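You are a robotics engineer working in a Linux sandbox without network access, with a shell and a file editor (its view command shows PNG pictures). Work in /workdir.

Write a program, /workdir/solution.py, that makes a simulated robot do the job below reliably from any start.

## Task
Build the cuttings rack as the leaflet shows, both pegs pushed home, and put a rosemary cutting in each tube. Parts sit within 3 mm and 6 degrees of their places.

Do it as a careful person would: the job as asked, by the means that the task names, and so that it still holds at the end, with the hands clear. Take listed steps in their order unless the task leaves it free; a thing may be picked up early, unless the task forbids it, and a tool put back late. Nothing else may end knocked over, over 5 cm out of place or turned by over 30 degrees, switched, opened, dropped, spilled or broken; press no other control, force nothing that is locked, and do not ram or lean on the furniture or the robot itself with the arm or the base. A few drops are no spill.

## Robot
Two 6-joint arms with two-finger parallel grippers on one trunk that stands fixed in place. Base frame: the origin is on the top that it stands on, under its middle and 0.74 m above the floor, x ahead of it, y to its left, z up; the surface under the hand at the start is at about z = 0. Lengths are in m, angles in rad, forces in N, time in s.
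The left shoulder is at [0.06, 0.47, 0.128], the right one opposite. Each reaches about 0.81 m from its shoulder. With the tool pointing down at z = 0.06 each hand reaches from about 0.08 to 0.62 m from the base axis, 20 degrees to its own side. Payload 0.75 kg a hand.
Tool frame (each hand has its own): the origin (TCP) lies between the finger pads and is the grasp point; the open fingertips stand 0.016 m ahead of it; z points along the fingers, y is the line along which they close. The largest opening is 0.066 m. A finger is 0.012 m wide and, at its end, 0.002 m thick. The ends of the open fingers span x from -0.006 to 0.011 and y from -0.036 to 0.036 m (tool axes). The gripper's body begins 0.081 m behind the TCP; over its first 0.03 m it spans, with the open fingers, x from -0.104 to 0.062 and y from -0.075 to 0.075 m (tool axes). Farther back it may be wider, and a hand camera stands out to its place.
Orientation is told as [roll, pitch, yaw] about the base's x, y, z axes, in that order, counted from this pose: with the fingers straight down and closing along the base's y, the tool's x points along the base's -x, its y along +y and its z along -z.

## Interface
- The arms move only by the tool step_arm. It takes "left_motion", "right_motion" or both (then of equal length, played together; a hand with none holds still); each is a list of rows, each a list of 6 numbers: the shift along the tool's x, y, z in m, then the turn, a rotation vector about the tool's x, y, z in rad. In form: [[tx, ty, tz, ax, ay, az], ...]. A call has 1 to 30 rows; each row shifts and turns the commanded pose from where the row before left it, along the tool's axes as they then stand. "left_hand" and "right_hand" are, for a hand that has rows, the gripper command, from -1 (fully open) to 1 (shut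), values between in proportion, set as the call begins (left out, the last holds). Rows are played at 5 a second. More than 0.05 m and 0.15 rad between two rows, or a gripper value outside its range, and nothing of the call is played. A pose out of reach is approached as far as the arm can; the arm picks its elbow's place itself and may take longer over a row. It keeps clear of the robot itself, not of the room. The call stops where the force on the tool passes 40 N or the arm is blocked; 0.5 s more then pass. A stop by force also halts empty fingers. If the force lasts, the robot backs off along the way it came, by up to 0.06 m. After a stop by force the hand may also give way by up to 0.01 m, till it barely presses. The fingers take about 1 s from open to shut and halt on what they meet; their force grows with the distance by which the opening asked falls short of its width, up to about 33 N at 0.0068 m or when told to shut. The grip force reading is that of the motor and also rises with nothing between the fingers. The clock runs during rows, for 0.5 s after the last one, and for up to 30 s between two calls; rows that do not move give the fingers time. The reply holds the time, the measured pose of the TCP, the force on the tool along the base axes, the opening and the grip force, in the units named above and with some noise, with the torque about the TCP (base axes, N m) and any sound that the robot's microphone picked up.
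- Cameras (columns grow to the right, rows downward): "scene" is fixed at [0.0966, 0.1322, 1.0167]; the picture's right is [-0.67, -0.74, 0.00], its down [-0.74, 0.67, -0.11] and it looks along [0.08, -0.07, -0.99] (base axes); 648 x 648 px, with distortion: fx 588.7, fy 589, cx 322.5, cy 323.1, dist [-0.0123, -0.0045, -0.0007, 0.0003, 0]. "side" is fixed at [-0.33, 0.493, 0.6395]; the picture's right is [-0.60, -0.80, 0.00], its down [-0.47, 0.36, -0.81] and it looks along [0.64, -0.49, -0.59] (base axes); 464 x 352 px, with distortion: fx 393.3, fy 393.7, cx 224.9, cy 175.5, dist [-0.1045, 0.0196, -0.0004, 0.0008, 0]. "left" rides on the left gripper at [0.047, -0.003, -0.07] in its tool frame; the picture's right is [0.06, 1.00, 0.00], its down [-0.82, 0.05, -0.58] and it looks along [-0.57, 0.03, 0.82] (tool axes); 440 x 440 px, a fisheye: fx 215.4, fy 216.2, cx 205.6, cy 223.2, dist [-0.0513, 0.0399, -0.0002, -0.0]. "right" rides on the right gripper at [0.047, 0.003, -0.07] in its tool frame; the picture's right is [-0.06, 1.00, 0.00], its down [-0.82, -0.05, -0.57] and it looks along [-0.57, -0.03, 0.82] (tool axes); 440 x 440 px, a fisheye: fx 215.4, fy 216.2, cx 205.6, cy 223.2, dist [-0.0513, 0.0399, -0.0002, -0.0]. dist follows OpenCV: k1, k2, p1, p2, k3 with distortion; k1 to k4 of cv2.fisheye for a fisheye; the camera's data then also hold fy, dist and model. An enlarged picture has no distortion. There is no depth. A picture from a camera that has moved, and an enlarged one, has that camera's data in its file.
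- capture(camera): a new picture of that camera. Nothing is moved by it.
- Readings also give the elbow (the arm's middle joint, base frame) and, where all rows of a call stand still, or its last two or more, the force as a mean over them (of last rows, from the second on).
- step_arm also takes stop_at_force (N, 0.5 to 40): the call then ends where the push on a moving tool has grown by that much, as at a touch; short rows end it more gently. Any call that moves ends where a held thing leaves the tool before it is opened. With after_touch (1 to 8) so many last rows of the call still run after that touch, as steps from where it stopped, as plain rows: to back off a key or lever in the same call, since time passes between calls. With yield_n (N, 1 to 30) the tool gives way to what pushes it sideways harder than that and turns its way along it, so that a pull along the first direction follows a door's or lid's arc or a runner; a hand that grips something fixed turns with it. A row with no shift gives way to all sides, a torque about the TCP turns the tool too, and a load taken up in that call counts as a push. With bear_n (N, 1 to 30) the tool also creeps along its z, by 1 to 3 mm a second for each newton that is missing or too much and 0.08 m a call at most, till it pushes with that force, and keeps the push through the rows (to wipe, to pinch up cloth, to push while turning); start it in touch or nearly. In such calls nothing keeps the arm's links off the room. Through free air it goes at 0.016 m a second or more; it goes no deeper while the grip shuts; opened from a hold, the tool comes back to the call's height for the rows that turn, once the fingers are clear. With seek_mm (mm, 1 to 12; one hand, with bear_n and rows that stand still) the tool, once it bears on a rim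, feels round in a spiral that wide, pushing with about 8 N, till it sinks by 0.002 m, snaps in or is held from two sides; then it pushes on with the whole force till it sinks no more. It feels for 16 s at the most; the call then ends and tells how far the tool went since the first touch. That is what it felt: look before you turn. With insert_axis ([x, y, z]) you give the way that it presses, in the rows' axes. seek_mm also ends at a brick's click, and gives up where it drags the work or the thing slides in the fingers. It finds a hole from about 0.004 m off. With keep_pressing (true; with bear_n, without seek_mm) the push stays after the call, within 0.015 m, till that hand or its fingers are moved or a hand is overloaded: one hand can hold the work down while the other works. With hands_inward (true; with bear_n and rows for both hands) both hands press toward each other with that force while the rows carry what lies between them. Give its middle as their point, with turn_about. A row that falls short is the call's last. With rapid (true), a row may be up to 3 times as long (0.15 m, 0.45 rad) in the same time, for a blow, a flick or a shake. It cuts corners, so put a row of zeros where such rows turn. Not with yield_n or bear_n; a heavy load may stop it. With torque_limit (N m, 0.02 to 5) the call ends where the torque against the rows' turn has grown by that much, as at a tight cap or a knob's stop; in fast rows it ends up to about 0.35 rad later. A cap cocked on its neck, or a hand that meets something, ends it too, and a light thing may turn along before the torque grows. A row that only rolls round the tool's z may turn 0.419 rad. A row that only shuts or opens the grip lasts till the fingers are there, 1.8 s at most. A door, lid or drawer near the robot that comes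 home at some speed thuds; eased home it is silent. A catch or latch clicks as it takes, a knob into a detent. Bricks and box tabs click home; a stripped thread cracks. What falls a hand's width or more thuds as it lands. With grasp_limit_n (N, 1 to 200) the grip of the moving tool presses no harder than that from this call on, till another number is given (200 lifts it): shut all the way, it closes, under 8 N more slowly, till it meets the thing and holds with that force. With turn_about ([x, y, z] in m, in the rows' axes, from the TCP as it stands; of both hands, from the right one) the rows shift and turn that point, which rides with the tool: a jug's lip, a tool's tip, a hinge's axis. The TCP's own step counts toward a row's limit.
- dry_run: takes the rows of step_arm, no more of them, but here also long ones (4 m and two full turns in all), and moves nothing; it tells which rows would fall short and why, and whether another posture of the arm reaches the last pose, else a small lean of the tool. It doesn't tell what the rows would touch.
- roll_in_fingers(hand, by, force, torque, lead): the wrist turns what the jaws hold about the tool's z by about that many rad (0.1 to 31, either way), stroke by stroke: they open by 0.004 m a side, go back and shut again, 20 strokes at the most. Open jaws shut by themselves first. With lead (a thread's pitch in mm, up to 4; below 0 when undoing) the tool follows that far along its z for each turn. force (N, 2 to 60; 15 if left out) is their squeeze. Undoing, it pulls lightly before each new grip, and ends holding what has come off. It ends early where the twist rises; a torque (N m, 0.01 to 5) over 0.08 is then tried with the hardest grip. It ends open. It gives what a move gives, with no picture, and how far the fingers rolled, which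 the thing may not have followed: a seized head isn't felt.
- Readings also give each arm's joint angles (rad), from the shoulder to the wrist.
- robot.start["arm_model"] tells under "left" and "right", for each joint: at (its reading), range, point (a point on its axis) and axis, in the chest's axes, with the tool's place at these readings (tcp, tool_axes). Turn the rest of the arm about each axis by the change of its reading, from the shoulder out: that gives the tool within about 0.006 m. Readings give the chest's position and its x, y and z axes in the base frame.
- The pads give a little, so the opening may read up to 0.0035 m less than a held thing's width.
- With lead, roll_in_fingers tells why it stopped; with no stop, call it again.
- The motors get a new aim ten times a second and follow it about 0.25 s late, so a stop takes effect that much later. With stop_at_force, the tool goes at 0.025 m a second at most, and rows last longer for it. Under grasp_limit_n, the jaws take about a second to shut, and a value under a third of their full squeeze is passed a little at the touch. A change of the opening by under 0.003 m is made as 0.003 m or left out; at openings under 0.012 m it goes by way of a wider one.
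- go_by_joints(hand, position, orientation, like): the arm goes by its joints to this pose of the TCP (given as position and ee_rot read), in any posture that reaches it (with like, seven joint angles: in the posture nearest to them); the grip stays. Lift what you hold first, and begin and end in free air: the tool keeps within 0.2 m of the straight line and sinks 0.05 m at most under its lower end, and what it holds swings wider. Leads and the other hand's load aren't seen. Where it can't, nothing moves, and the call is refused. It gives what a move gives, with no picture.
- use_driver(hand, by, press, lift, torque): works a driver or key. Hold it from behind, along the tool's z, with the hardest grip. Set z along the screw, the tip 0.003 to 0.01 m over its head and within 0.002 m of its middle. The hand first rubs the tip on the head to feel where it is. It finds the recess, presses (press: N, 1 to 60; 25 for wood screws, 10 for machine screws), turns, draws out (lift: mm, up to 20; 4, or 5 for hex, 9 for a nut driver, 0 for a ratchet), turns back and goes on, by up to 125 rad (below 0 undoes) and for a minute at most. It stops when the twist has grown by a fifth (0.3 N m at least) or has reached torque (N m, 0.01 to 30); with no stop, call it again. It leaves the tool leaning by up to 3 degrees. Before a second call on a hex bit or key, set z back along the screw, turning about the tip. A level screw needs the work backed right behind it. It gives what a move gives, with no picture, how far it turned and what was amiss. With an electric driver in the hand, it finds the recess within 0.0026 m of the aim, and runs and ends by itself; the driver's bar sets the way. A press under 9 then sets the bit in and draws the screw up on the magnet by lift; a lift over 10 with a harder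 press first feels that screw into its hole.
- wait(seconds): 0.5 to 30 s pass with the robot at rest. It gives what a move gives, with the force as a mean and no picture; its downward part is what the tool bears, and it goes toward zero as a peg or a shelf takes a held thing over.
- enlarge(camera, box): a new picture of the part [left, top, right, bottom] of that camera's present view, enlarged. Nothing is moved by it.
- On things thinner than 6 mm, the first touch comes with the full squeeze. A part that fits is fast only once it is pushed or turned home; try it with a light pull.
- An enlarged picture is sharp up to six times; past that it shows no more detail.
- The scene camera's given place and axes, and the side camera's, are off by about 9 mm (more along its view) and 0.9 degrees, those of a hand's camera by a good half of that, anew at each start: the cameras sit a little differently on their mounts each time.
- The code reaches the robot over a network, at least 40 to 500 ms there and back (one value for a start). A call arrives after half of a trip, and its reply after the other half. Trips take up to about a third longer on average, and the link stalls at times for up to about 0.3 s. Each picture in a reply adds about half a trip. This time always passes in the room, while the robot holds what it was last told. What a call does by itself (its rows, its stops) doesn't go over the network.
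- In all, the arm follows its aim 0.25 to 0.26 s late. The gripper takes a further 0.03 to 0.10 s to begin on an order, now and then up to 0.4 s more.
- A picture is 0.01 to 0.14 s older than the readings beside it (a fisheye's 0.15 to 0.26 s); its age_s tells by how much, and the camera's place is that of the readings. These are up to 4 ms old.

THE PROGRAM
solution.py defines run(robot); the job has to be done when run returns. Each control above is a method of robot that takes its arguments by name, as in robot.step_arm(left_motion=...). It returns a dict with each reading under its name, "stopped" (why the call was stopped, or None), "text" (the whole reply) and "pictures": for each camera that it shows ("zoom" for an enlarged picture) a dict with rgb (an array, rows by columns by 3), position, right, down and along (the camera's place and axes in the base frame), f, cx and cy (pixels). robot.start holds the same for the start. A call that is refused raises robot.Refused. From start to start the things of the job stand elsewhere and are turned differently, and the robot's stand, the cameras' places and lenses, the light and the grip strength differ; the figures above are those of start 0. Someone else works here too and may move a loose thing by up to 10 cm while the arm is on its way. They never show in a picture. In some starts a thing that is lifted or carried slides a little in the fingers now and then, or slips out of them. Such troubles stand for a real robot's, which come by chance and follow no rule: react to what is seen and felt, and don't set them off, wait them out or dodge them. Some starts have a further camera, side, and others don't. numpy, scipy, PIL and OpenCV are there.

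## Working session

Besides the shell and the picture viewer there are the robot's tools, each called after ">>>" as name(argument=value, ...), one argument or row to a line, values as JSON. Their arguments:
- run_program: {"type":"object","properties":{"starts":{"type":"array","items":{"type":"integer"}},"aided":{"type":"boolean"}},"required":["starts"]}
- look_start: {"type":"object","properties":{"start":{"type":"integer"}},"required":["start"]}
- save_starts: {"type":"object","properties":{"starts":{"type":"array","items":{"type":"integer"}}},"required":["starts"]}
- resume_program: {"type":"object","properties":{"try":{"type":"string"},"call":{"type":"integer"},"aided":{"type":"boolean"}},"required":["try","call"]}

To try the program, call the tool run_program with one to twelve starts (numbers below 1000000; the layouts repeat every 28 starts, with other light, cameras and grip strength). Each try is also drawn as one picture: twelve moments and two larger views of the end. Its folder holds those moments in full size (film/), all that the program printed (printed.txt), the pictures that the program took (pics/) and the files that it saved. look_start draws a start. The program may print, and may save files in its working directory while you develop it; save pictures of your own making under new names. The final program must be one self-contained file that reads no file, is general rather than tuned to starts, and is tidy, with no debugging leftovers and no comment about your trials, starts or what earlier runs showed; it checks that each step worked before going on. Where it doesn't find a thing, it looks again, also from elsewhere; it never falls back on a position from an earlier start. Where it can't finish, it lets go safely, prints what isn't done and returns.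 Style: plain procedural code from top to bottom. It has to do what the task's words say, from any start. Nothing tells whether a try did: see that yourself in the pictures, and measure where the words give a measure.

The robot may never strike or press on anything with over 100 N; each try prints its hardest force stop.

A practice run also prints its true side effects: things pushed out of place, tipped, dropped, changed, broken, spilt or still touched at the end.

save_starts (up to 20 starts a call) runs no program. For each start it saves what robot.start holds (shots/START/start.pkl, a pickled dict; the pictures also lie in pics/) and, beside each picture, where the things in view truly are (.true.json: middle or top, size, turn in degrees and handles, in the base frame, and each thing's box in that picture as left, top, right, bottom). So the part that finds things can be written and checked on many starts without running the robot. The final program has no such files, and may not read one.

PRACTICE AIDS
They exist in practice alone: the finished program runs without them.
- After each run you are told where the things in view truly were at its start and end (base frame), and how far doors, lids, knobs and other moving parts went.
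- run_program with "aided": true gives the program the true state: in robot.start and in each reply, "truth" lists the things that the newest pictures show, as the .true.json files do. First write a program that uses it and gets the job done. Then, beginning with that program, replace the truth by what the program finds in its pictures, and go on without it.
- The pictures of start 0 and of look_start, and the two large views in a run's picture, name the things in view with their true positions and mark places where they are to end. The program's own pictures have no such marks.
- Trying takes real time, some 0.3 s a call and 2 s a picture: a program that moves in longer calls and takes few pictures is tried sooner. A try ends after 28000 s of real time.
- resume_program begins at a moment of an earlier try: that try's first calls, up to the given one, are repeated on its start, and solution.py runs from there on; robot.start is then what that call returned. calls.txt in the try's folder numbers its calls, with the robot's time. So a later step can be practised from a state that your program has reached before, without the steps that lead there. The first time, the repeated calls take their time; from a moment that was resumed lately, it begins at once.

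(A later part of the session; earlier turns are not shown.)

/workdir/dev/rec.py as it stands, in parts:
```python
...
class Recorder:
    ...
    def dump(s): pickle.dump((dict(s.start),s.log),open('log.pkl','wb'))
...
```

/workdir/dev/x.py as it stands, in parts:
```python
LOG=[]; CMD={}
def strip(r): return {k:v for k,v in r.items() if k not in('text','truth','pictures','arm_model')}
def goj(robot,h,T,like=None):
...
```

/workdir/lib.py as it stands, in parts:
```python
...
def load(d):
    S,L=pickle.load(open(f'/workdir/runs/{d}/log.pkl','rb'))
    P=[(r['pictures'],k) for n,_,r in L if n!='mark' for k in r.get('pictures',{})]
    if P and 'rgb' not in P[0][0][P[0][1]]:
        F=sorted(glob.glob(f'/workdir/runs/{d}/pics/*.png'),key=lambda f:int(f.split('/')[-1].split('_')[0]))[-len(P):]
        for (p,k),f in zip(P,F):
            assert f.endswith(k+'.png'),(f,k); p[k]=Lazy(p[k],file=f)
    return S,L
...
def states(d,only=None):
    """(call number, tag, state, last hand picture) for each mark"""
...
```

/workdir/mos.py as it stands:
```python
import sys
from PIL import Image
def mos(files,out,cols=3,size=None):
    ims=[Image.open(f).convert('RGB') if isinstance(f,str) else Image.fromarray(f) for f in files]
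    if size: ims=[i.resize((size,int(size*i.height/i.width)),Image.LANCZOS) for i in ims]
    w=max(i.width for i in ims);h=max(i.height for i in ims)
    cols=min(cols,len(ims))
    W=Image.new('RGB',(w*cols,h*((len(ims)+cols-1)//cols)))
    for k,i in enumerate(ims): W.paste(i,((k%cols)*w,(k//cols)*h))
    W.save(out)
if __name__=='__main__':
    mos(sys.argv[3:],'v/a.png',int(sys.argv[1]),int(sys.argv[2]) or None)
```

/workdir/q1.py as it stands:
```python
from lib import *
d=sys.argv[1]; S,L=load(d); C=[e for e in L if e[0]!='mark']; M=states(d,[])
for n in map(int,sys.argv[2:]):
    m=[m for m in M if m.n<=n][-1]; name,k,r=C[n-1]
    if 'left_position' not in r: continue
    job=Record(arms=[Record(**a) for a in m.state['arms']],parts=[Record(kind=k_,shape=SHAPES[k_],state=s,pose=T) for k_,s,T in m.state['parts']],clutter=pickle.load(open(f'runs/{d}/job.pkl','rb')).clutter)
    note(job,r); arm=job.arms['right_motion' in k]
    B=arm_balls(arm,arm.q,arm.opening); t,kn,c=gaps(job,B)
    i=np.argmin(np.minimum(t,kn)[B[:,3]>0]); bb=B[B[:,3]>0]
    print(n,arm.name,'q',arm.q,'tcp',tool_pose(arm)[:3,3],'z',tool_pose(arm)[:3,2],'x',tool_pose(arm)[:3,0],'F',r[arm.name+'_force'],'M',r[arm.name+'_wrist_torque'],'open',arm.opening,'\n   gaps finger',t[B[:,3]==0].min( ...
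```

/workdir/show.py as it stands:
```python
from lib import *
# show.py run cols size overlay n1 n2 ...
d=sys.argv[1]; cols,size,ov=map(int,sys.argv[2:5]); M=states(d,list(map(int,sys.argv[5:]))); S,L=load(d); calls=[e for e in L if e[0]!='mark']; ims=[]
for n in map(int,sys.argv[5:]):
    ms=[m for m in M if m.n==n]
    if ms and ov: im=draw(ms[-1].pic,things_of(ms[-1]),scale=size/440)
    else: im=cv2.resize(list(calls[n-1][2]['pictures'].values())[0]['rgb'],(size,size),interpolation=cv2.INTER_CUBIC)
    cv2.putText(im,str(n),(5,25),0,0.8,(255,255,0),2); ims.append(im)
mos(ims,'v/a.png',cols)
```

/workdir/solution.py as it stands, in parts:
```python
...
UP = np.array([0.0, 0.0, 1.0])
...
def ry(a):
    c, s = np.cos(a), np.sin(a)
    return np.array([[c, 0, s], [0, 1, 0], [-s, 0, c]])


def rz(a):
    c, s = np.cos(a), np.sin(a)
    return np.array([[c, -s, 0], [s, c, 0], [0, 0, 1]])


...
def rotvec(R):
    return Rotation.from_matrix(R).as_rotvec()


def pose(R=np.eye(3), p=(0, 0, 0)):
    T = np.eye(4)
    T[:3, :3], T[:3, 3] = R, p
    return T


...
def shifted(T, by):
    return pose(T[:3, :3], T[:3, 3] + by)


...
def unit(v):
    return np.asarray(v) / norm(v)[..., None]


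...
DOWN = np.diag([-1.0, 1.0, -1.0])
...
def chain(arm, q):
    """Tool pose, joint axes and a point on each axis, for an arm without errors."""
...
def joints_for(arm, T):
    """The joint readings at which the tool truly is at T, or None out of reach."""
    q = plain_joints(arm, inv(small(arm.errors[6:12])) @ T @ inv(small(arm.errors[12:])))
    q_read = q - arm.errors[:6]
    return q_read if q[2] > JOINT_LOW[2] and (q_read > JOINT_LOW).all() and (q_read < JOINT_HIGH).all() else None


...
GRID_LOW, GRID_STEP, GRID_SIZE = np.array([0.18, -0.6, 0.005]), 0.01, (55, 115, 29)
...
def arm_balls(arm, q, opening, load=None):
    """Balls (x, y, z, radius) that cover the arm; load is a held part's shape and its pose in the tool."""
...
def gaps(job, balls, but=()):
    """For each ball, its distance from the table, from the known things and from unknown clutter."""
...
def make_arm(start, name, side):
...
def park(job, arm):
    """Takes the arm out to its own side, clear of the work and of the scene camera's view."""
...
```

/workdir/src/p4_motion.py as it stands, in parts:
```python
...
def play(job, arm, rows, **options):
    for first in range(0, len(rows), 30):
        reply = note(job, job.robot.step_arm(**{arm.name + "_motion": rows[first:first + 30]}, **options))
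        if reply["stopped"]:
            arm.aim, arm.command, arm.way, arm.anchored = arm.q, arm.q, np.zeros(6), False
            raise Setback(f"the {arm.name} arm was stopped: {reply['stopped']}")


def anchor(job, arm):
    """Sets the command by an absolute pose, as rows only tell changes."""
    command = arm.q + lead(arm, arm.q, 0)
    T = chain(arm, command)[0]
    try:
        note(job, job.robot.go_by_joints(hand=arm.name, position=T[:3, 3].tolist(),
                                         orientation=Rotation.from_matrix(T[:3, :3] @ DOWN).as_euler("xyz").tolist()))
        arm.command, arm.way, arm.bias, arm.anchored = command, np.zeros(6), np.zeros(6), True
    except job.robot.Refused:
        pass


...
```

```bash
cd /workdir; grep -n "setback\|plan\|seat\|caught" runs/021_start39/debug.txt | cut -d: -f2- | cut -c1-170 | sed -n '14,75p'; grep arrive runs/021_start39/debug.txt | tail -11
```

```text
255 t523 plan tube left 0.15 15.00 None
303 t607 seat tube [0.53, 0.4, 0.32, 0.28] [0.49 0.33 0.47] [0.02 0.04 0.  ]
303 t607 plan tube left 0.05 15.00 None
346 t677 seat tube [0.48, 0.32, 0.23, 0.2] [ 0.26  0.48 -0.34] [0.07 0.01 0.  ]
346 t677 plan tube left 0.00 0.00 None
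386 t743 seat tube [0.49, 0.53, 0.48, 0.22] [2.46 0.17 8.07] [0.17 0.48 0.  ]
389 t747 seat tube [0.3, 0.46, 0.45, 0.45] [ 1.67 -1.83 10.24] [ 0.01  0.74 -0.  ]
392 t755 seat tube [0.45, 0.44, 0.42, 0.2] [ 1.61 -3.5   2.57] [0.3 0.9 0. ]
392 t755 setback a tube does not sit in its place
401 t776 seat peg [0.61, 0.59, 0.56] [ 1.18 -0.8  -0.03] [ 0.26  0.41 -0.06]
401 t776 seat peg [0.0, -0.04, -0.04] [0. 0. 0.] [0. 0. 0.]
401 t776 seat tube [0.53, 0.46, 0.32, 0.45] [0.68 0.33 0.31] [0.06 0.05 0.  ]
401 t776 seat tube [0.31, 0.27, 0.35, 0.28] [-0.17  0.74 13.69] [-0.08  0.12 -0.  ]
404 t782 seat peg [0.54, 0.48, 0.25] [-0.6  -0.96  0.75] [ 0.37 -0.32  0.08]
404 t782 seat tube [0.46, 0.37, 0.3, 0.2] [1.07 0.18 0.03] [-0.08 -0.03 -0.  ]
404 t782 plan tube left 0.00 0.00 None
421 t818 setback the tube has met something short of its place
431 t843 seat peg [0.72, 0.69, 0.34] [ 0.36 -0.55  0.71] [0.5  0.57 0.07]
431 t843 seat peg [0.0, -0.04, -0.04] [0. 0. 0.] [0. 0. 0.]
431 t843 seat tube [0.0, -0.04, -0.04, -0.04] [0. 0. 0.] [0. 0. 0.]
431 t843 seat tube [0.0, -0.04, -0.04, -0.04] [0. 0. 0.] [0. 0. 0.]
434 t850 seat peg [0.68, 0.63, 0.37] [-0.12 -0.42  0.7 ] [0.39 0.15 0.22]
434 t850 seat tube [0.63, 0.57, 0.39, 0.35] [-0.25  0.09  0.47] [-0.1  -0.09  0.  ]
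434 t850 seat tube [0.61, 0.55, 0.43, 0.41] [-0.05 -0.13  0.09] [-0.13  0.01  0.  ]
434 t850 setback the tube cannot be set in from this grip
443 t872 seat peg [0.7, 0.67, 0.63] [ 0.19 -0.7   0.49] [0.48 0.57 0.08]
443 t872 seat peg [0.71, 0.49, 0.25] [-0.02 -0.04  0.15] [ 0.11 -0.13  0.  ]
443 t872 seat tube [0.57, 0.47, 0.47, 0.43] [0.57 0.33 0.14] [-0.07  0.01 -0.  ]
443 t872 seat tube [0.63, 0.52, 0.49, 0.54] [0.62 0.33 0.45] [-0.06  0.06  0.  ]
454 t899 plan tube left 0.00 0.00 None
497 t964 seat tube [0.52, 0.34, 0.25, 0.25] [ 0.48 -0.98 -0.16] [-0.1  -0.22  0.  ]
497 t964 plan tube left 0.01 0.00 None
518 t1000 caught tube 88.23
548 t1047 seat tube [0.57, 0.39, 0.24, 0.19] [-0.38 -0.44 -0.2 ] [ 0.19 -0.14  0.  ]
548 t1047 plan cutting right 0.30 60.00 None
580 t1110 seat cutting [0.73, 0.48, 0.28] [-0.78 -1.03  0.2 ] [ 0.11 -0.1   0.  ]
580 t1110 plan cutting right 2.65 60.00 None
589 t1130 setback the fingers did not get round the cutting
600 t1158 seat peg [0.56, 0.47, 0.28] [ 0.01 -1.27  1.01] [ 0.27  0.02 -0.  ]
600 t1158 seat peg [0.39, 0.21, -0.04] [-0.17 -0.03 -0.27] [-0.01  0.02  0.01]
600 t1158 seat tube [0.51, 0.4, 0.21, 0.18] [-0.01  0.35  0.02] [ 0.17  0.21 -0.  ]
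600 t1158 seat tube [0.45, 0.37, 0.24, 0.21] [ 0.77 -0.21  0.52] [-0.03  0.11 -0.  ]
600 t1158 seat tube [0.52, 0.46, 0.39, 0.25] [ 0.5  -0.01  0.78] [-0.05  0.1  -0.  ]
600 t1158 seat cutting [0.41, 0.29, 0.07] [-0.32 -0.89 -0.61] [-0.03  0.01  0.  ]
604 t1171 seat peg [0.55, 0.5, 0.46] [ 0.05 -0.02  2.43] [ 0.04 -0.11  0.17]
604 t1171 plan cutting left 3.61 60.00 ('right', np.float64(0.8774180335265305))
613 t1192 setback the fingers did not get round the cutting
623 t1217 seat peg [0.64, 0.62, 0.3] [ 0.16 -1.07  0.94] [0.33 0.06 0.1 ]
623 t1217 seat peg [0.62, 0.55, 0.47] [-0.89 -1.02  1.16] [ 0.32 -0.19 -0.  ]
623 t1217 seat tube [0.54, 0.46, 0.18, 0.26] [ 0.11 -1.24  0.6 ] [ 0.02  0.09 -0.  ]
623 t1217 seat tube [0.53, 0.43, 0.3, 0.23] [0.54 0.1  0.56] [-0.15  0.1  -0.  ]
623 t1217 seat tube [0.57, 0.49, 0.38, 0.28] [ 0.51 -0.23  1.07] [0.   0.09 0.  ]
623 t1217 seat cutting [0.45, 0.34, 0.18] [-0.66 -1.19 -0.46] [-0.02  0.    0.  ]
623 t1217 plan cutting right 3.77 60.00 ('right', np.float64(0.9416148575831029))
633 t1248 setback the fingers did not get round the cutting
643 t1271 seat peg [0.6, 0.58, 0.59] [-0.05 -0.26  0.22] [ 0.08 -0.01  0.07]
643 t1271 seat peg [0.62, 0.57, 0.51] [-0.6  -1.23  0.78] [ 0.23 -0.06 -0.01]
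643 t1271 seat tube [0.52, 0.47, 0.18, 0.3] [ 0.3  -1.19  0.8 ] [ 0.1   0.12 -0.  ]
643 t1271 seat tube [0.57, 0.48, 0.29, 0.2] [0.68 0.16 0.77] [-0.12  0.11 -0.  ]
643 t1271 seat tube [0.6, 0.53, 0.36, 0.29] [ 0.46 -0.01  0.94] [-0.03  0.08 -0.  ]
643 t1271 seat cutting [0.46, 0.38, 0.21] [-0.85 -1.49 -0.18] [ 0.06 -0.05  0.  ]
643 t1271 plan cutting right 3.81 60.00 ('right', np.float64(1.4545391646186965))
506 t979 arrive [-0.01 -0.12 -0.17]
559 t1073 arrive [-0.19  0.6  -0.25]
589 t1130 arrive [-0.9   7.79 26.44]
613 t1192 arrive [-3.54  3.4  16.74]
633 t1248 arrive [-20.13   2.34  19.39]
654 t1303 arrive [-6.96  2.1  12.17]
674 t1358 arrive [-13.98  -7.5   18.25]
700 t1427 arrive [ 4.18  4.4  18.81]
720 t1489 arrive [-8.24 17.71 27.9 ]
744 t1557 arrive [-5.08 -5.13 23.68]
767 t1619 arrive [-7.27 -5.05 21.12]
```

View /workdir/runs/021_start33/film.png

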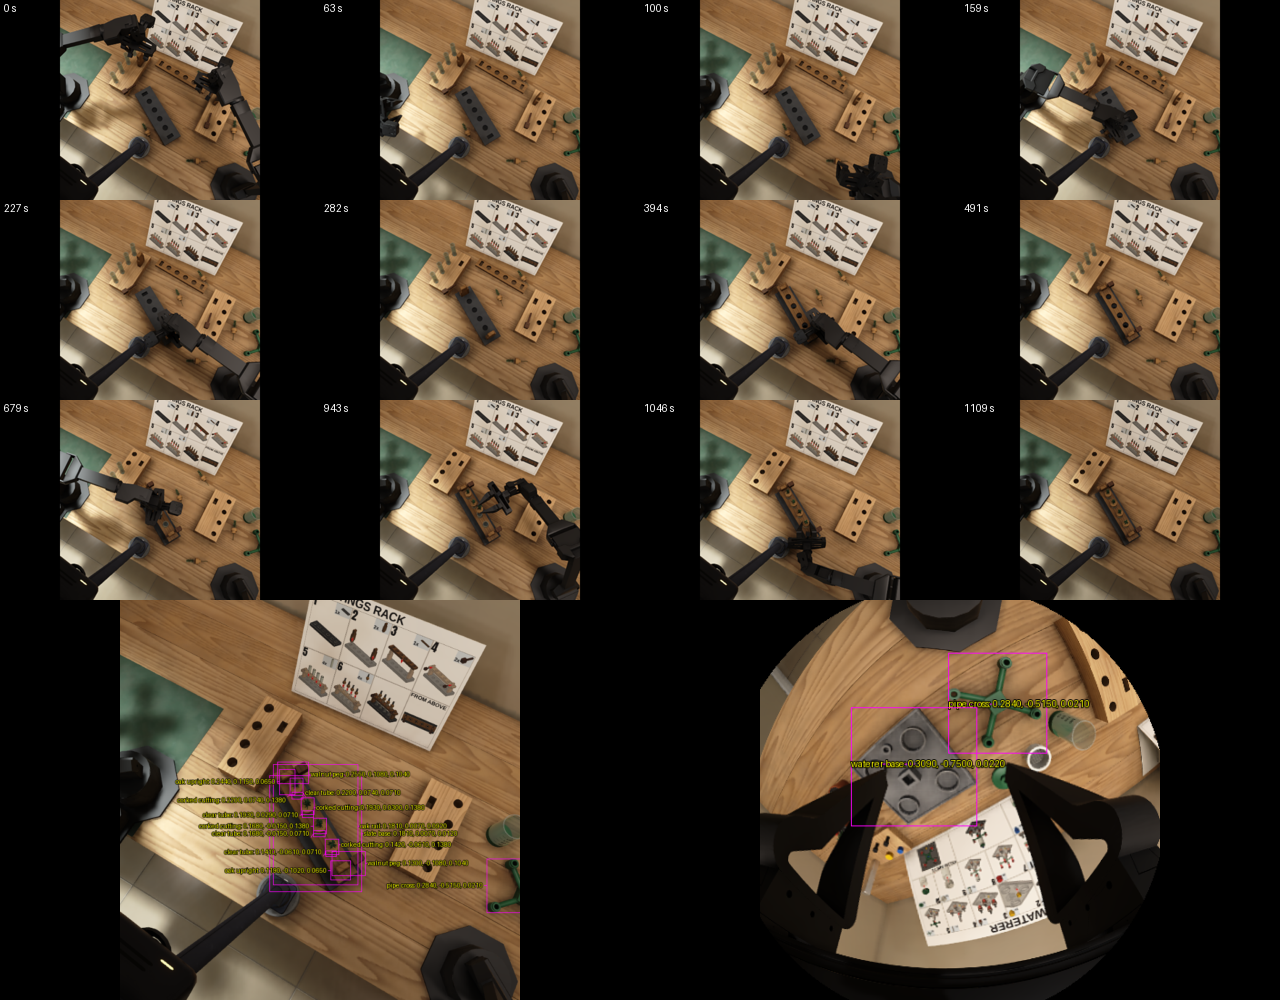

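```bash
cd /workdir; python - <<'E'
s=open('q1.py').read()
s=s.replace("job=Record(arms=","job=Record(mast=np.eye(4),arms=").replace("B[:,3]>0]","B[:,3]>0.01]").replace("B[:,3]==0]","B[:,3]<=0.01]")
open('q1.py','w').write(s)
E
awk '$1>=580 && $1<=613' runs/021_start39/debug.txt | grep -v "seat\|survey" | cut -c1-150; python q1.py 021_start39 585 587 588 589 611 613 633; python show.py 021_start39 3 440 1 583 586 607 610 627 630
```

```text
580 t1110 rack 0.68 506 [ 0.33  0.07 -0.05 -0.04 -0.02 -0.09]
580 t1110 plan cutting right 2.65 60.00 None
583 t1120 look cutting 0.72 [0.6  0.15 0.03] [-0.07  0.19  0.06]
586 t1126 look cutting 0.72 [-0.02  0.2   0.46] [ 0.11 -0.31 -0.14]
589 t1130 arrive [-0.9   7.79 26.44]
589 t1130 setback the fingers did not get round the cutting
597 t1146 findrack [0.8, 0.22, 0.21, 0.21, 0.15, 0.18, 0.22] [-0.06 -0.02  0.51]
600 t1158 rack 0.57 374 [ 0.16  0.86  0.22 -0.02 -0.01  0.18]
604 t1171 rack 0.66 684 [-0.45 -0.9   0.41 -0.04 -0.01 -0.18]
604 t1171 plan cutting left 3.61 60.00 ('right', np.float64(0.8774180335265305))
607 t1181 look cutting 0.68 [ 0.05 -0.18 -0.4 ] [-0.05  0.   -0.05]
610 t1186 look cutting 0.67 [-0.03  0.24 -0.01] [-0.13  0.    0.04]
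613 t1192 arrive [-3.54  3.4  16.74]
613 t1192 setback the fingers did not get round the cutting
585 right q [ 1.449 -0.522  2.815 -0.74   0.938  1.477] tcp [ 0.196 -0.347  0.05 ] z [ 0.545 -0.037 -0.838] x [-0.766 -0.428 -0.479] F [-1.3, -0.3, 3.0] M [-0.13, 0.01, -0.06] open 0.0397 
   gaps finger 0.0264 0.0109 body 0.0741 0.0177 clutter 0.0668 16 [ 0.087 -0.34   0.218  0.045] None
587 right q [ 1.436 -0.505  2.822 -0.755  0.915  1.491] tcp [ 0.198 -0.348  0.046] z [ 0.545 -0.038 -0.838] x [-0.767 -0.425 -0.48 ] F [-0.8, -1.4, 3.6] M [-0.07, -0.03, -0.07] open 0.0397 
   gaps finger 0.0227 0.0098 body 0.0703 0.0181 clutter 0.0653 16 [ 0.089 -0.34   0.214  0.045] None
588 right q [ 1.438 -0.503  2.823 -0.756  0.914  1.493] tcp [ 0.198 -0.348  0.046] z [ 0.545 -0.04  -0.837] x [-0.767 -0.427 -0.479] F [-1.7, -1.2, 3.1] M [-0.1, -0.01, -0.08] open 0.0397 
   gaps finger 0.0221 0.0096 body 0.0699 0.0181 clutter 0.0652 16 [ 0.089 -0.34   0.213  0.045] None
589 right q [ 1.437 -0.525  2.822 -0.745  0.948  1.479] tcp [ 0.199 -0.353  0.05 ] z [ 0.55  -0.055 -0.833] x [-0.769 -0.423 -0.48 ] F [-1.0, -0.7, 4.4] M [-0.1, 0.02, -0.07] open 0.0397 
   gaps finger 0.0257 0.0074 body 0.0733 0.0162 clutter 0.0614 16 [ 0.089 -0.342  0.216  0.045] None
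611 right q [ 0.876  0.542  1.386 -0.269  1.068 -0.568] tcp [ 0.436 -0.097  0.055] z [ 0.255 -0.022 -0.967] x [-0.028 -0.999  0.016] F [-3.2, -3.7, 1.4] M [-0.08, 0.11, -0.03] open 0.0391 
   gaps finger 0.034 0.0083 body 0.1108 0.03 clutter 0.2679 0 [ 0.474 -0.088  0.157  0.014] None
613 right q [ 0.87   0.571  1.383 -0.275  1.023 -0.56 ] tcp [ 0.443 -0.093  0.042] z [ 0.267 -0.009 -0.964] x [-0.029 -1.     0.002] F [-2.8, -1.8, 0.7] M [-0.1, 0.09, -0.02] open 0.0391 
   gaps finger 0.021 0.0026 body 0.0971 0.03 clutter 0.2596 0 [ 0.48  -0.086  0.145  0.014] None
633 right q [ 0.705 -0.403  2.621 -0.022  0.951  0.353] tcp [ 0.201 -0.356  0.046] z [-0.021 -0.023 -1.   ] x [-0.94  -0.34   0.028] F [0.3, 0.4, 1.6] M [-0.02, 0.11, 0.01] open 0.0462 
   gaps finger 0.0298 0.0112 body 0.1086 0.03 clutter 0.0434 0 [ 0.232 -0.41   0.136  0.014] None
```

View /workdir/v/a.png

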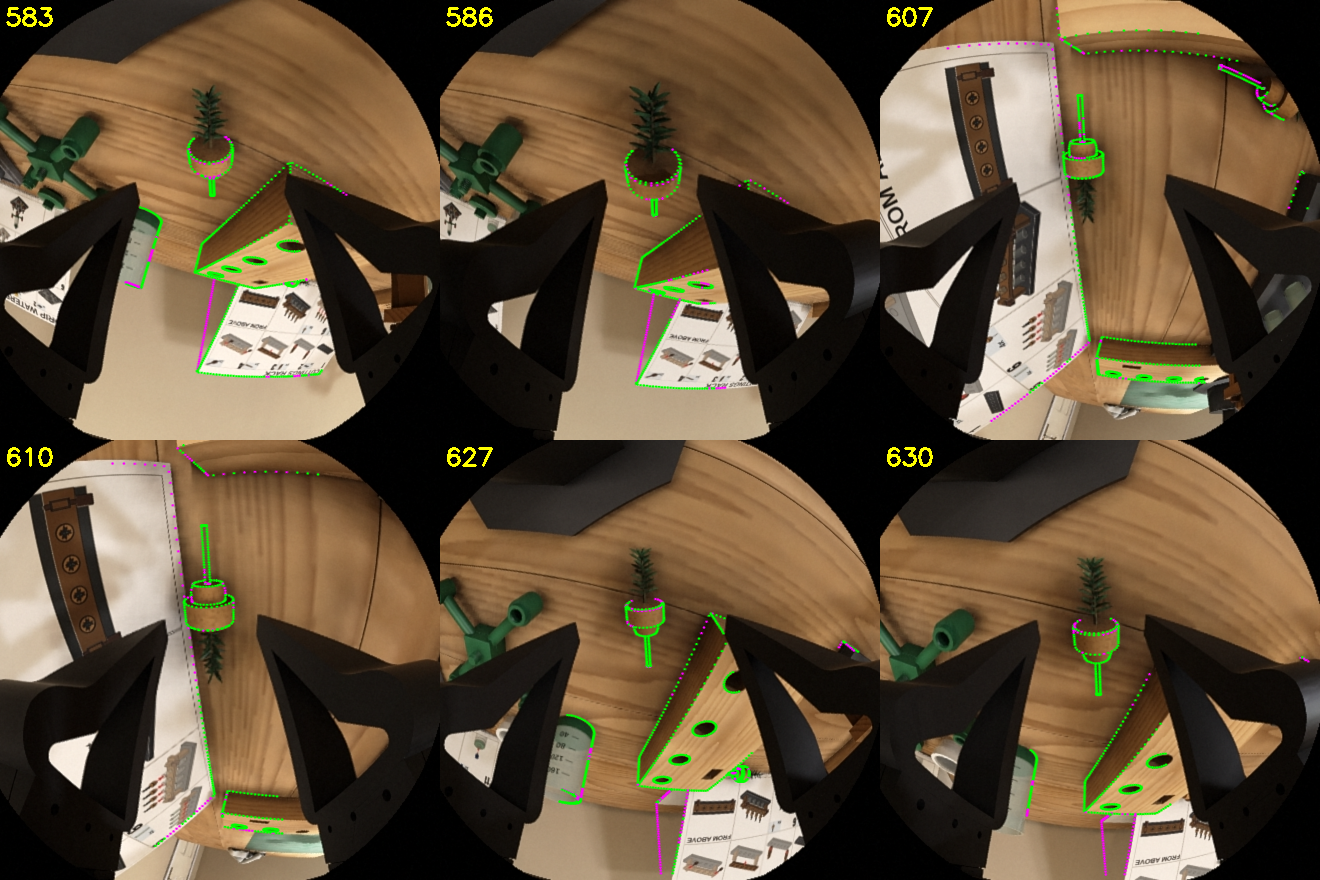

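```bash
cd /workdir; python - <<'E'
from lib import *
S,L=load('021_start39'); C=[e for e in L if e[0]!='mark']
for n in (585,587,588,589,613):
    name,k,r=C[n-1]; rows=np.array(k['right_motion']); print(n,len(rows),rows.sum(0),r['right_position'],r['text'][:300].replace('\n',' | '))
import collections,re
cnt=collections.Counter()
for d in ('021_start39','021_start29','021_start33','021_start43','021_start40','021_start36'):
  S,L=load(d); C=[e for e in L if e[0]!='mark']
  for n,(name,k,r) in enumerate(C,1):
    if name in('step_arm','go_by_joints'):
        t=r['text'].split('\n')[0]; cnt[re.sub(r'[-\d.]+','#',t)[:150]]+=1
print(*cnt.most_common(12),sep='\n')
for m in states('021_start39',[]):
    if m.tag[0] in('plan','look') and m.n>540: print(m.n,m.state['arms'][1]['bias'])
E
```

```text
585 8 [ 0.001 -0.001  0.03   0.007  0.011 -0.001] [0.1844, -0.3465, 0.0524] time: 1125.5 | left_position: [0.2433, 0.5986, 0.3216] | left_ee_rot: [-0.002, -0.005, 0.6] | left_force: [0.7, 0.2, 0.2] | left_wrist_torque: [-0.02, 0.0, 0.04] | left_opening: 0.066 | left_grip_force: 0.0 | left_joint angles: [-0.613, -0.4, 0.0, 1.653, 0.002, 1.885, -0.014] | left_elbow: [0.0091, 0.4341, 0.4281] | 
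587 6 [ 0.001  0.001  0.011  0.001 -0.003  0.005] [0.1861, -0.3469, 0.0486] time: 1127.5 | left_position: [0.2433, 0.5986, 0.3216] | left_ee_rot: [-0.002, -0.005, 0.6] | left_force: [0.6, 0.2, -0.7] | left_wrist_torque: [0.02, 0.0, -0.01] | left_opening: 0.066 | left_grip_force: 0.0 | left_joint angles: [-0.613, -0.401, 0.0, 1.653, 0.002, 1.885, -0.014] | left_elbow: [0.0091, 0.4341, 0.428
588 7 [ 0.001  0.001  0.014 -0.002  0.003  0.   ] [0.1859, -0.3471, 0.0481] time: 1129.0 | left_position: [0.2433, 0.5986, 0.3216] | left_ee_rot: [-0.002, -0.005, 0.6] | left_force: [1.4, 0.0, 0.6] | left_wrist_torque: [-0.01, -0.03, 0.04] | left_opening: 0.066 | left_grip_force: 0.1 | left_joint angles: [-0.613, -0.401, 0.0, 1.653, 0.002, 1.885, -0.014] | left_elbow: [0.0089, 0.4339, 0.42
589 8 [ 0.003 -0.005  0.014  0.009  0.013  0.005] [0.1868, -0.3521, 0.0519] time: 1130.5 | left_position: [0.2433, 0.5986, 0.3217] | left_ee_rot: [-0.002, -0.007, 0.6] | left_force: [1.5, -0.5, -0.9] | left_wrist_torque: [0.0, 0.01, 0.01] | left_opening: 0.066 | left_grip_force: 0.1 | left_joint angles: [-0.613, -0.401, 0.0, 1.653, 0.002, 1.885, -0.014] | left_elbow: [0.0089, 0.4339, 0.427
613 6 [-0.001 -0.001  0.007  0.005 -0.002  0.001] [0.4346, -0.0979, 0.0446] time: 1192.5 | left_position: [0.2447, 0.6004, 0.3207] | left_ee_rot: [-0.002, 0.0, 0.6] | left_force: [1.1, 1.0, 0.4] | left_wrist_torque: [0.0, 0.03, 0.05] | left_opening: 0.066 | left_grip_force: 0.1 | left_joint angles: [-0.616, -0.391, 0.0, 1.649, 0.002, 1.885, -0.017] | left_elbow: [0.012, 0.436, 0.4279] | righ
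('time: #', 2996)
548 [-0.002 -0.005  0.004  0.001 -0.001 -0.002]
553 [ 0.    -0.003  0.002  0.004  0.    -0.001]
556 [ 0.003 -0.003 -0.    -0.     0.002  0.003]
580 [ 0.002 -0.007  0.007  0.    -0.001  0.001]
583 [0.007 0.001 0.002 0.003 0.005 0.007]
586 [ 0.012  0.003 -0.001  0.006  0.009  0.012]
604 [-0.038  0.024  0.04   0.015 -0.04  -0.04 ]
607 [-0.037  0.04   0.021  0.014 -0.04  -0.028]
610 [-0.036  0.04   0.013  0.014 -0.04  -0.023]
623 [ 0.007  0.031  0.04   0.002 -0.04   0.013]
627 [-0.04   0.04   0.04   0.011 -0.04  -0.04 ]
630 [-0.04   0.04   0.037  0.012 -0.04  -0.04 ]
643 [ 0.01   0.032  0.04   0.001 -0.04   0.012]
648 [-0.018  0.04   0.017  0.011 -0.04   0.006]
651 [-0.026  0.04   0.008  0.011 -0.04   0.002]
664 [ 0.009  0.031  0.04  -0.001 -0.04   0.02 ]
668 [-0.022  0.04   0.025  0.005 -0.04  -0.031]
671 [-0.034  0.04   0.013  0.01  -0.04  -0.04 ]
689 [ 0.006  0.028  0.04   0.005 -0.04   0.002]
694 [-0.023  0.04   0.023  0.023 -0.04  -0.026]
697 [-0.029  0.04   0.008  0.029 -0.04  -0.037]
710 [ 0.01   0.029  0.04   0.007 -0.04   0.002]
714 [-0.04   0.04   0.04  -0.026 -0.04  -0.   ]
717 [-0.04   0.04   0.04  -0.04  -0.04   0.029]
735 [-0.035  0.019  0.04   0.007 -0.04  -0.002]
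738 [-0.038  0.04   0.024  0.017 -0.04  -0.015]
741 [-0.037  0.04   0.018  0.021 -0.04  -0.02 ]
758 [-0.028  0.021  0.04   0.013 -0.04  -0.033]
761 [-0.04   0.04   0.037  0.024 -0.04  -0.04 ]
764 [-0.04   0.04   0.025  0.028 -0.04  -0.04 ]
```

```bash
cd /workdir; python - <<'E'
from lib import *
import collections,re
S,L=load('021_start39'); C=[e for e in L if e[0]!='mark']
print(C[586][2]['text'][600:]); print([ (j['range']) for j in S['arm_model']['right']['joints']] if 'joints' in S['arm_model']['right'] else S['arm_model']['right'])
cnt=collections.Counter(); Q=[]
for d in ('021_start39','021_start29','021_start33','021_start43','021_start40','021_start36'):
  S,L=load(d); C=[e for e in L if e[0]!='mark']
  for n,(name,k,r) in enumerate(C,1):
    if name in('step_arm','go_by_joints'):
        for t in r['text'].split('\n'):
            if not re.match(r'(time|left_|right_|chest)',t): cnt[re.sub(r'[-\d.]+','#',t)[:170]]+=1
        for a in('left','right'): Q.append(np.delete(r[a+'_joint angles'],2))
  print(d,'max bias',max((np.abs(a['bias']).max().round(3),m.n) for m in states(d,[]) for a in m.state['arms']))
print(*cnt.most_common(12),sep='\n'); print(np.min(Q,0),np.max(Q,0))
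E
```

```text
 0.42]
right hand out of reach, approached as far as the arm can: row 4 (row 4: the arm would meet the robot's body; short by 0.004 m and 0.0 rad)
right joints allow a turn about the tool's z of: [0.0, 0.0]
chest position: [0.0, 0.0, 0.128]
chest axes: [[1.0, 0.0, 0.0], [0.0, 1.0, 0.0], [0.0, 0.0, 1.0]]
{'at': [0.88, 0.1576, 0.0, 1.31266, 0.0007, 1.68162, 0.87633], 'range': [[-3.05433, 3.05433], [-1.81514, 1.22173], [0.0, 0.0], [0.03491, 3.10669], [-3.05433, 3.05433], [-1.8326, 2.19911], [-3.05433, 3.05433]], 'point': [[0.06, -0.47, -0.048], [0.06, -0.47, 0.0], [0.06, -0.47, 0.0], [0.1275, -0.3884, 0.287], [0.2543, -0.235, 0.307], [0.3177, -0.1583, 0.3171], [0.3169, -0.1591, 0.2123]], 'axis': [[0.0, 0.0, 1.0], [-0.7707, 0.6372, 0.0], [0.0, 0.0, 0.0], [-0.7707, 0.6372, 0.0], [0.6339, 0.7668, 0.1003], [-0.7708, 0.6371, 0.0006], [-0.0071, -0.0076, -0.9999]], 'slides': [False, False, False, False, False, False, False], 'tcp': [0.3163, -0.1598, 0.1173], 'tool_axes': [[-1.0, -0.003, 0.0063], [-0.003, 1.0, -0.0076], [-0.0063, -0.0076, -1.0]]}
021_start39 max bias (np.float64(0.04), 767)
021_start29 max bias (np.float64(0.033), 519)
021_start33 max bias (np.float64(0.019), 421)
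021_start43 max bias (np.float64(0.02), 463)
021_start40 max bias (np.float64(0.02), 548)
021_start36 max bias (np.float64(0.016), 580)
("left joints allow a turn about the tool's z of: [#, #]", 1843)
("right joints allow a turn about the tool's z of: [#, #]", 1140)
("right hand out of reach, approached as far as the arm can: row # (row #: the arm would meet the robot's body; short by # m and # rad)", 4)
('stopped in row # (right hand): the held thing left the tool; the commanded pose is now the measured one', 1)
[-0.995 -1.328  0.489 -2.089  0.363 -2.539] [2.688 1.026 2.827 1.503 2.028 2.843]
```

```bash
cd /workdir; cat > dev/x5.py <<'E'
def build(robot):
    start=robot.start
    job=Record(robot=robot,arms=[make_arm(start,"left",-1),make_arm(start,"right",1)],parts=[],mast=np.eye(4),clutter=np.ones(GRID_SIZE)); robot.job=job
    for a in job.arms: park(job,a)
    rng=np.random.default_rng(1); out=[]; arm=job.arms[1]
    while len(out)<500:
        own=len(out)%2
        a=rng.uniform(-0.3,2.0) if own else rng.uniform(-1.8,1.2); r=rng.uniform(0.09,0.28) if own else rng.uniform(0.04,0.16)
        p=(arm.shoulder*[1,1,0] if own else np.zeros(3))+[r*np.cos(a),r*np.sin(a),rng.uniform(0.025,0.13)]
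        T=pose(rz(rng.uniform(-3.2,3.2))@ry(rng.uniform(0,0.8 if own else 1.3))@DOWN@rz(rng.uniform(-3.2,3.2)),p)
        way=unit(UP+(p-arm.shoulder*[1,1,0] if own else p)*[1,1,0]/r)
        poses=[shifted(T,way*d) for d in np.linspace(0.12,0,13)]; qs=[joints_for(arm,P) for P in poses]
        if any(q is None or q[4]<0.3 or q[2]<0.5 for q in qs) or np.ptp(qs,axis=0).max()>1: continue
        t,k,c=gaps(job,arm_balls(arm,qs[-1],0.04)); t0,k0,_=gaps(job,arm_balls(arm,qs[0],0.04))
        if t.min()<0 or k0.min()<0.029 or (k.min()>0.029 and rng.random()<0.8): continue
        path=[chain(arm,q)[0] for q in list(np.linspace(arm.command,qs[0],13))+qs[1:]]
        rows=[[*s[:3,3].tolist(),*rotvec(s[:3,:3]).tolist()] for s in map(np.matmul,map(inv,path),path[1:])]
        try: txt=robot.r.dry_run(right_motion=rows)['text']
        except robot.Refused as e: txt='REFUSED '+str(e)
        out.append((own,np.array(qs),txt))
    pickle.dump(out,open('dry.pkl','wb'))
E
cat src/p*.py dev/rec.py dev/x5.py > solution.py
```

```text
(no output)
```

>>> run_program(
  starts=[39],
  aided=true,
)

```text
start 39: the program ran to its end; ended at 147 s after 505 calls; force stops 0; side effects: none; picture: runs/022_start39/film.png
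truly, at the start (base frame, m): slate base middle [0.201, 0.036, 0.012], turned -89.0 degrees; oak rail middle [0.391, 0.007, 0.008], turned -90.0 degrees; oak upright middle [0.376, 0.215, 0.081], turned -90.0 degrees; walnut peg middle [0.248, 0.226, 0.05], turned -93.0 degrees; clear tube middle [0.226, 0.275, 0.067], turned -90.0 degrees; clear tube middle [0.286, 0.275, 0.067], turned -90.0 degrees; clear tube middle [0.346, 0.275, 0.067], turned -90.0 degrees; clear tube middle [0.406, 0.275, 0.067], turned -90.0 degrees; oak upright middle [0.376, -0.215, 0.091], turned -90.0 degrees; walnut peg middle [0.261, -0.228, 0.06], turned -87.0 degrees; corked cutting middle [0.074, -0.178, 0.015], turned 63.0 degrees; corked cutting middle [0.296, -0.169, 0.015], turned -102.0 degrees; corked cutting middle [0.209, -0.356, 0.015], turned -70.0 degrees; corked cutting middle [0.439, -0.107, 0.014], turned 179.0 degrees; rack leaflet middle [0.553, 0.01, 0.133], turned -90.0 degrees; water tank middle [0.399, -0.405, 0.05], turned -90.0 degrees
truly, at the end (base frame, m): slate base middle [0.201, 0.036, 0.012], turned -89.0 degrees; oak rail middle [0.391, 0.007, 0.008], turned -90.0 degrees; oak upright middle [0.376, 0.215, 0.081], turned -90.0 degrees; walnut peg middle [0.248, 0.226, 0.05], turned -93.0 degrees; clear tube middle [0.226, 0.275, 0.067], turned -90.0 degrees; clear tube middle [0.286, 0.275, 0.067], turned -90.0 degrees; clear tube middle [0.346, 0.275, 0.067], turned -90.0 degrees; clear tube middle [0.406, 0.275, 0.067], turned -90.0 degrees; oak upright middle [0.376, -0.215, 0.091], turned -90.0 degrees; walnut peg middle [0.261, -0.228, 0.06], turned -87.0 degrees; corked cutting middle [0.074, -0.178, 0.015], turned 63.0 degrees; corked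 cutting middle [0.296, -0.169, 0.015], turned -102.0 degrees; corked cutting middle [0.209, -0.356, 0.015], turned -70.0 degrees; corked cutting middle [0.439, -0.107, 0.014], turned 179.0 degrees; pipe cross middle [0.284, -0.515, 0.021], turned -90.0 degrees; waterer base middle [0.309, -0.75, 0.022], turned -90.0 degrees
t 11.2 176
```

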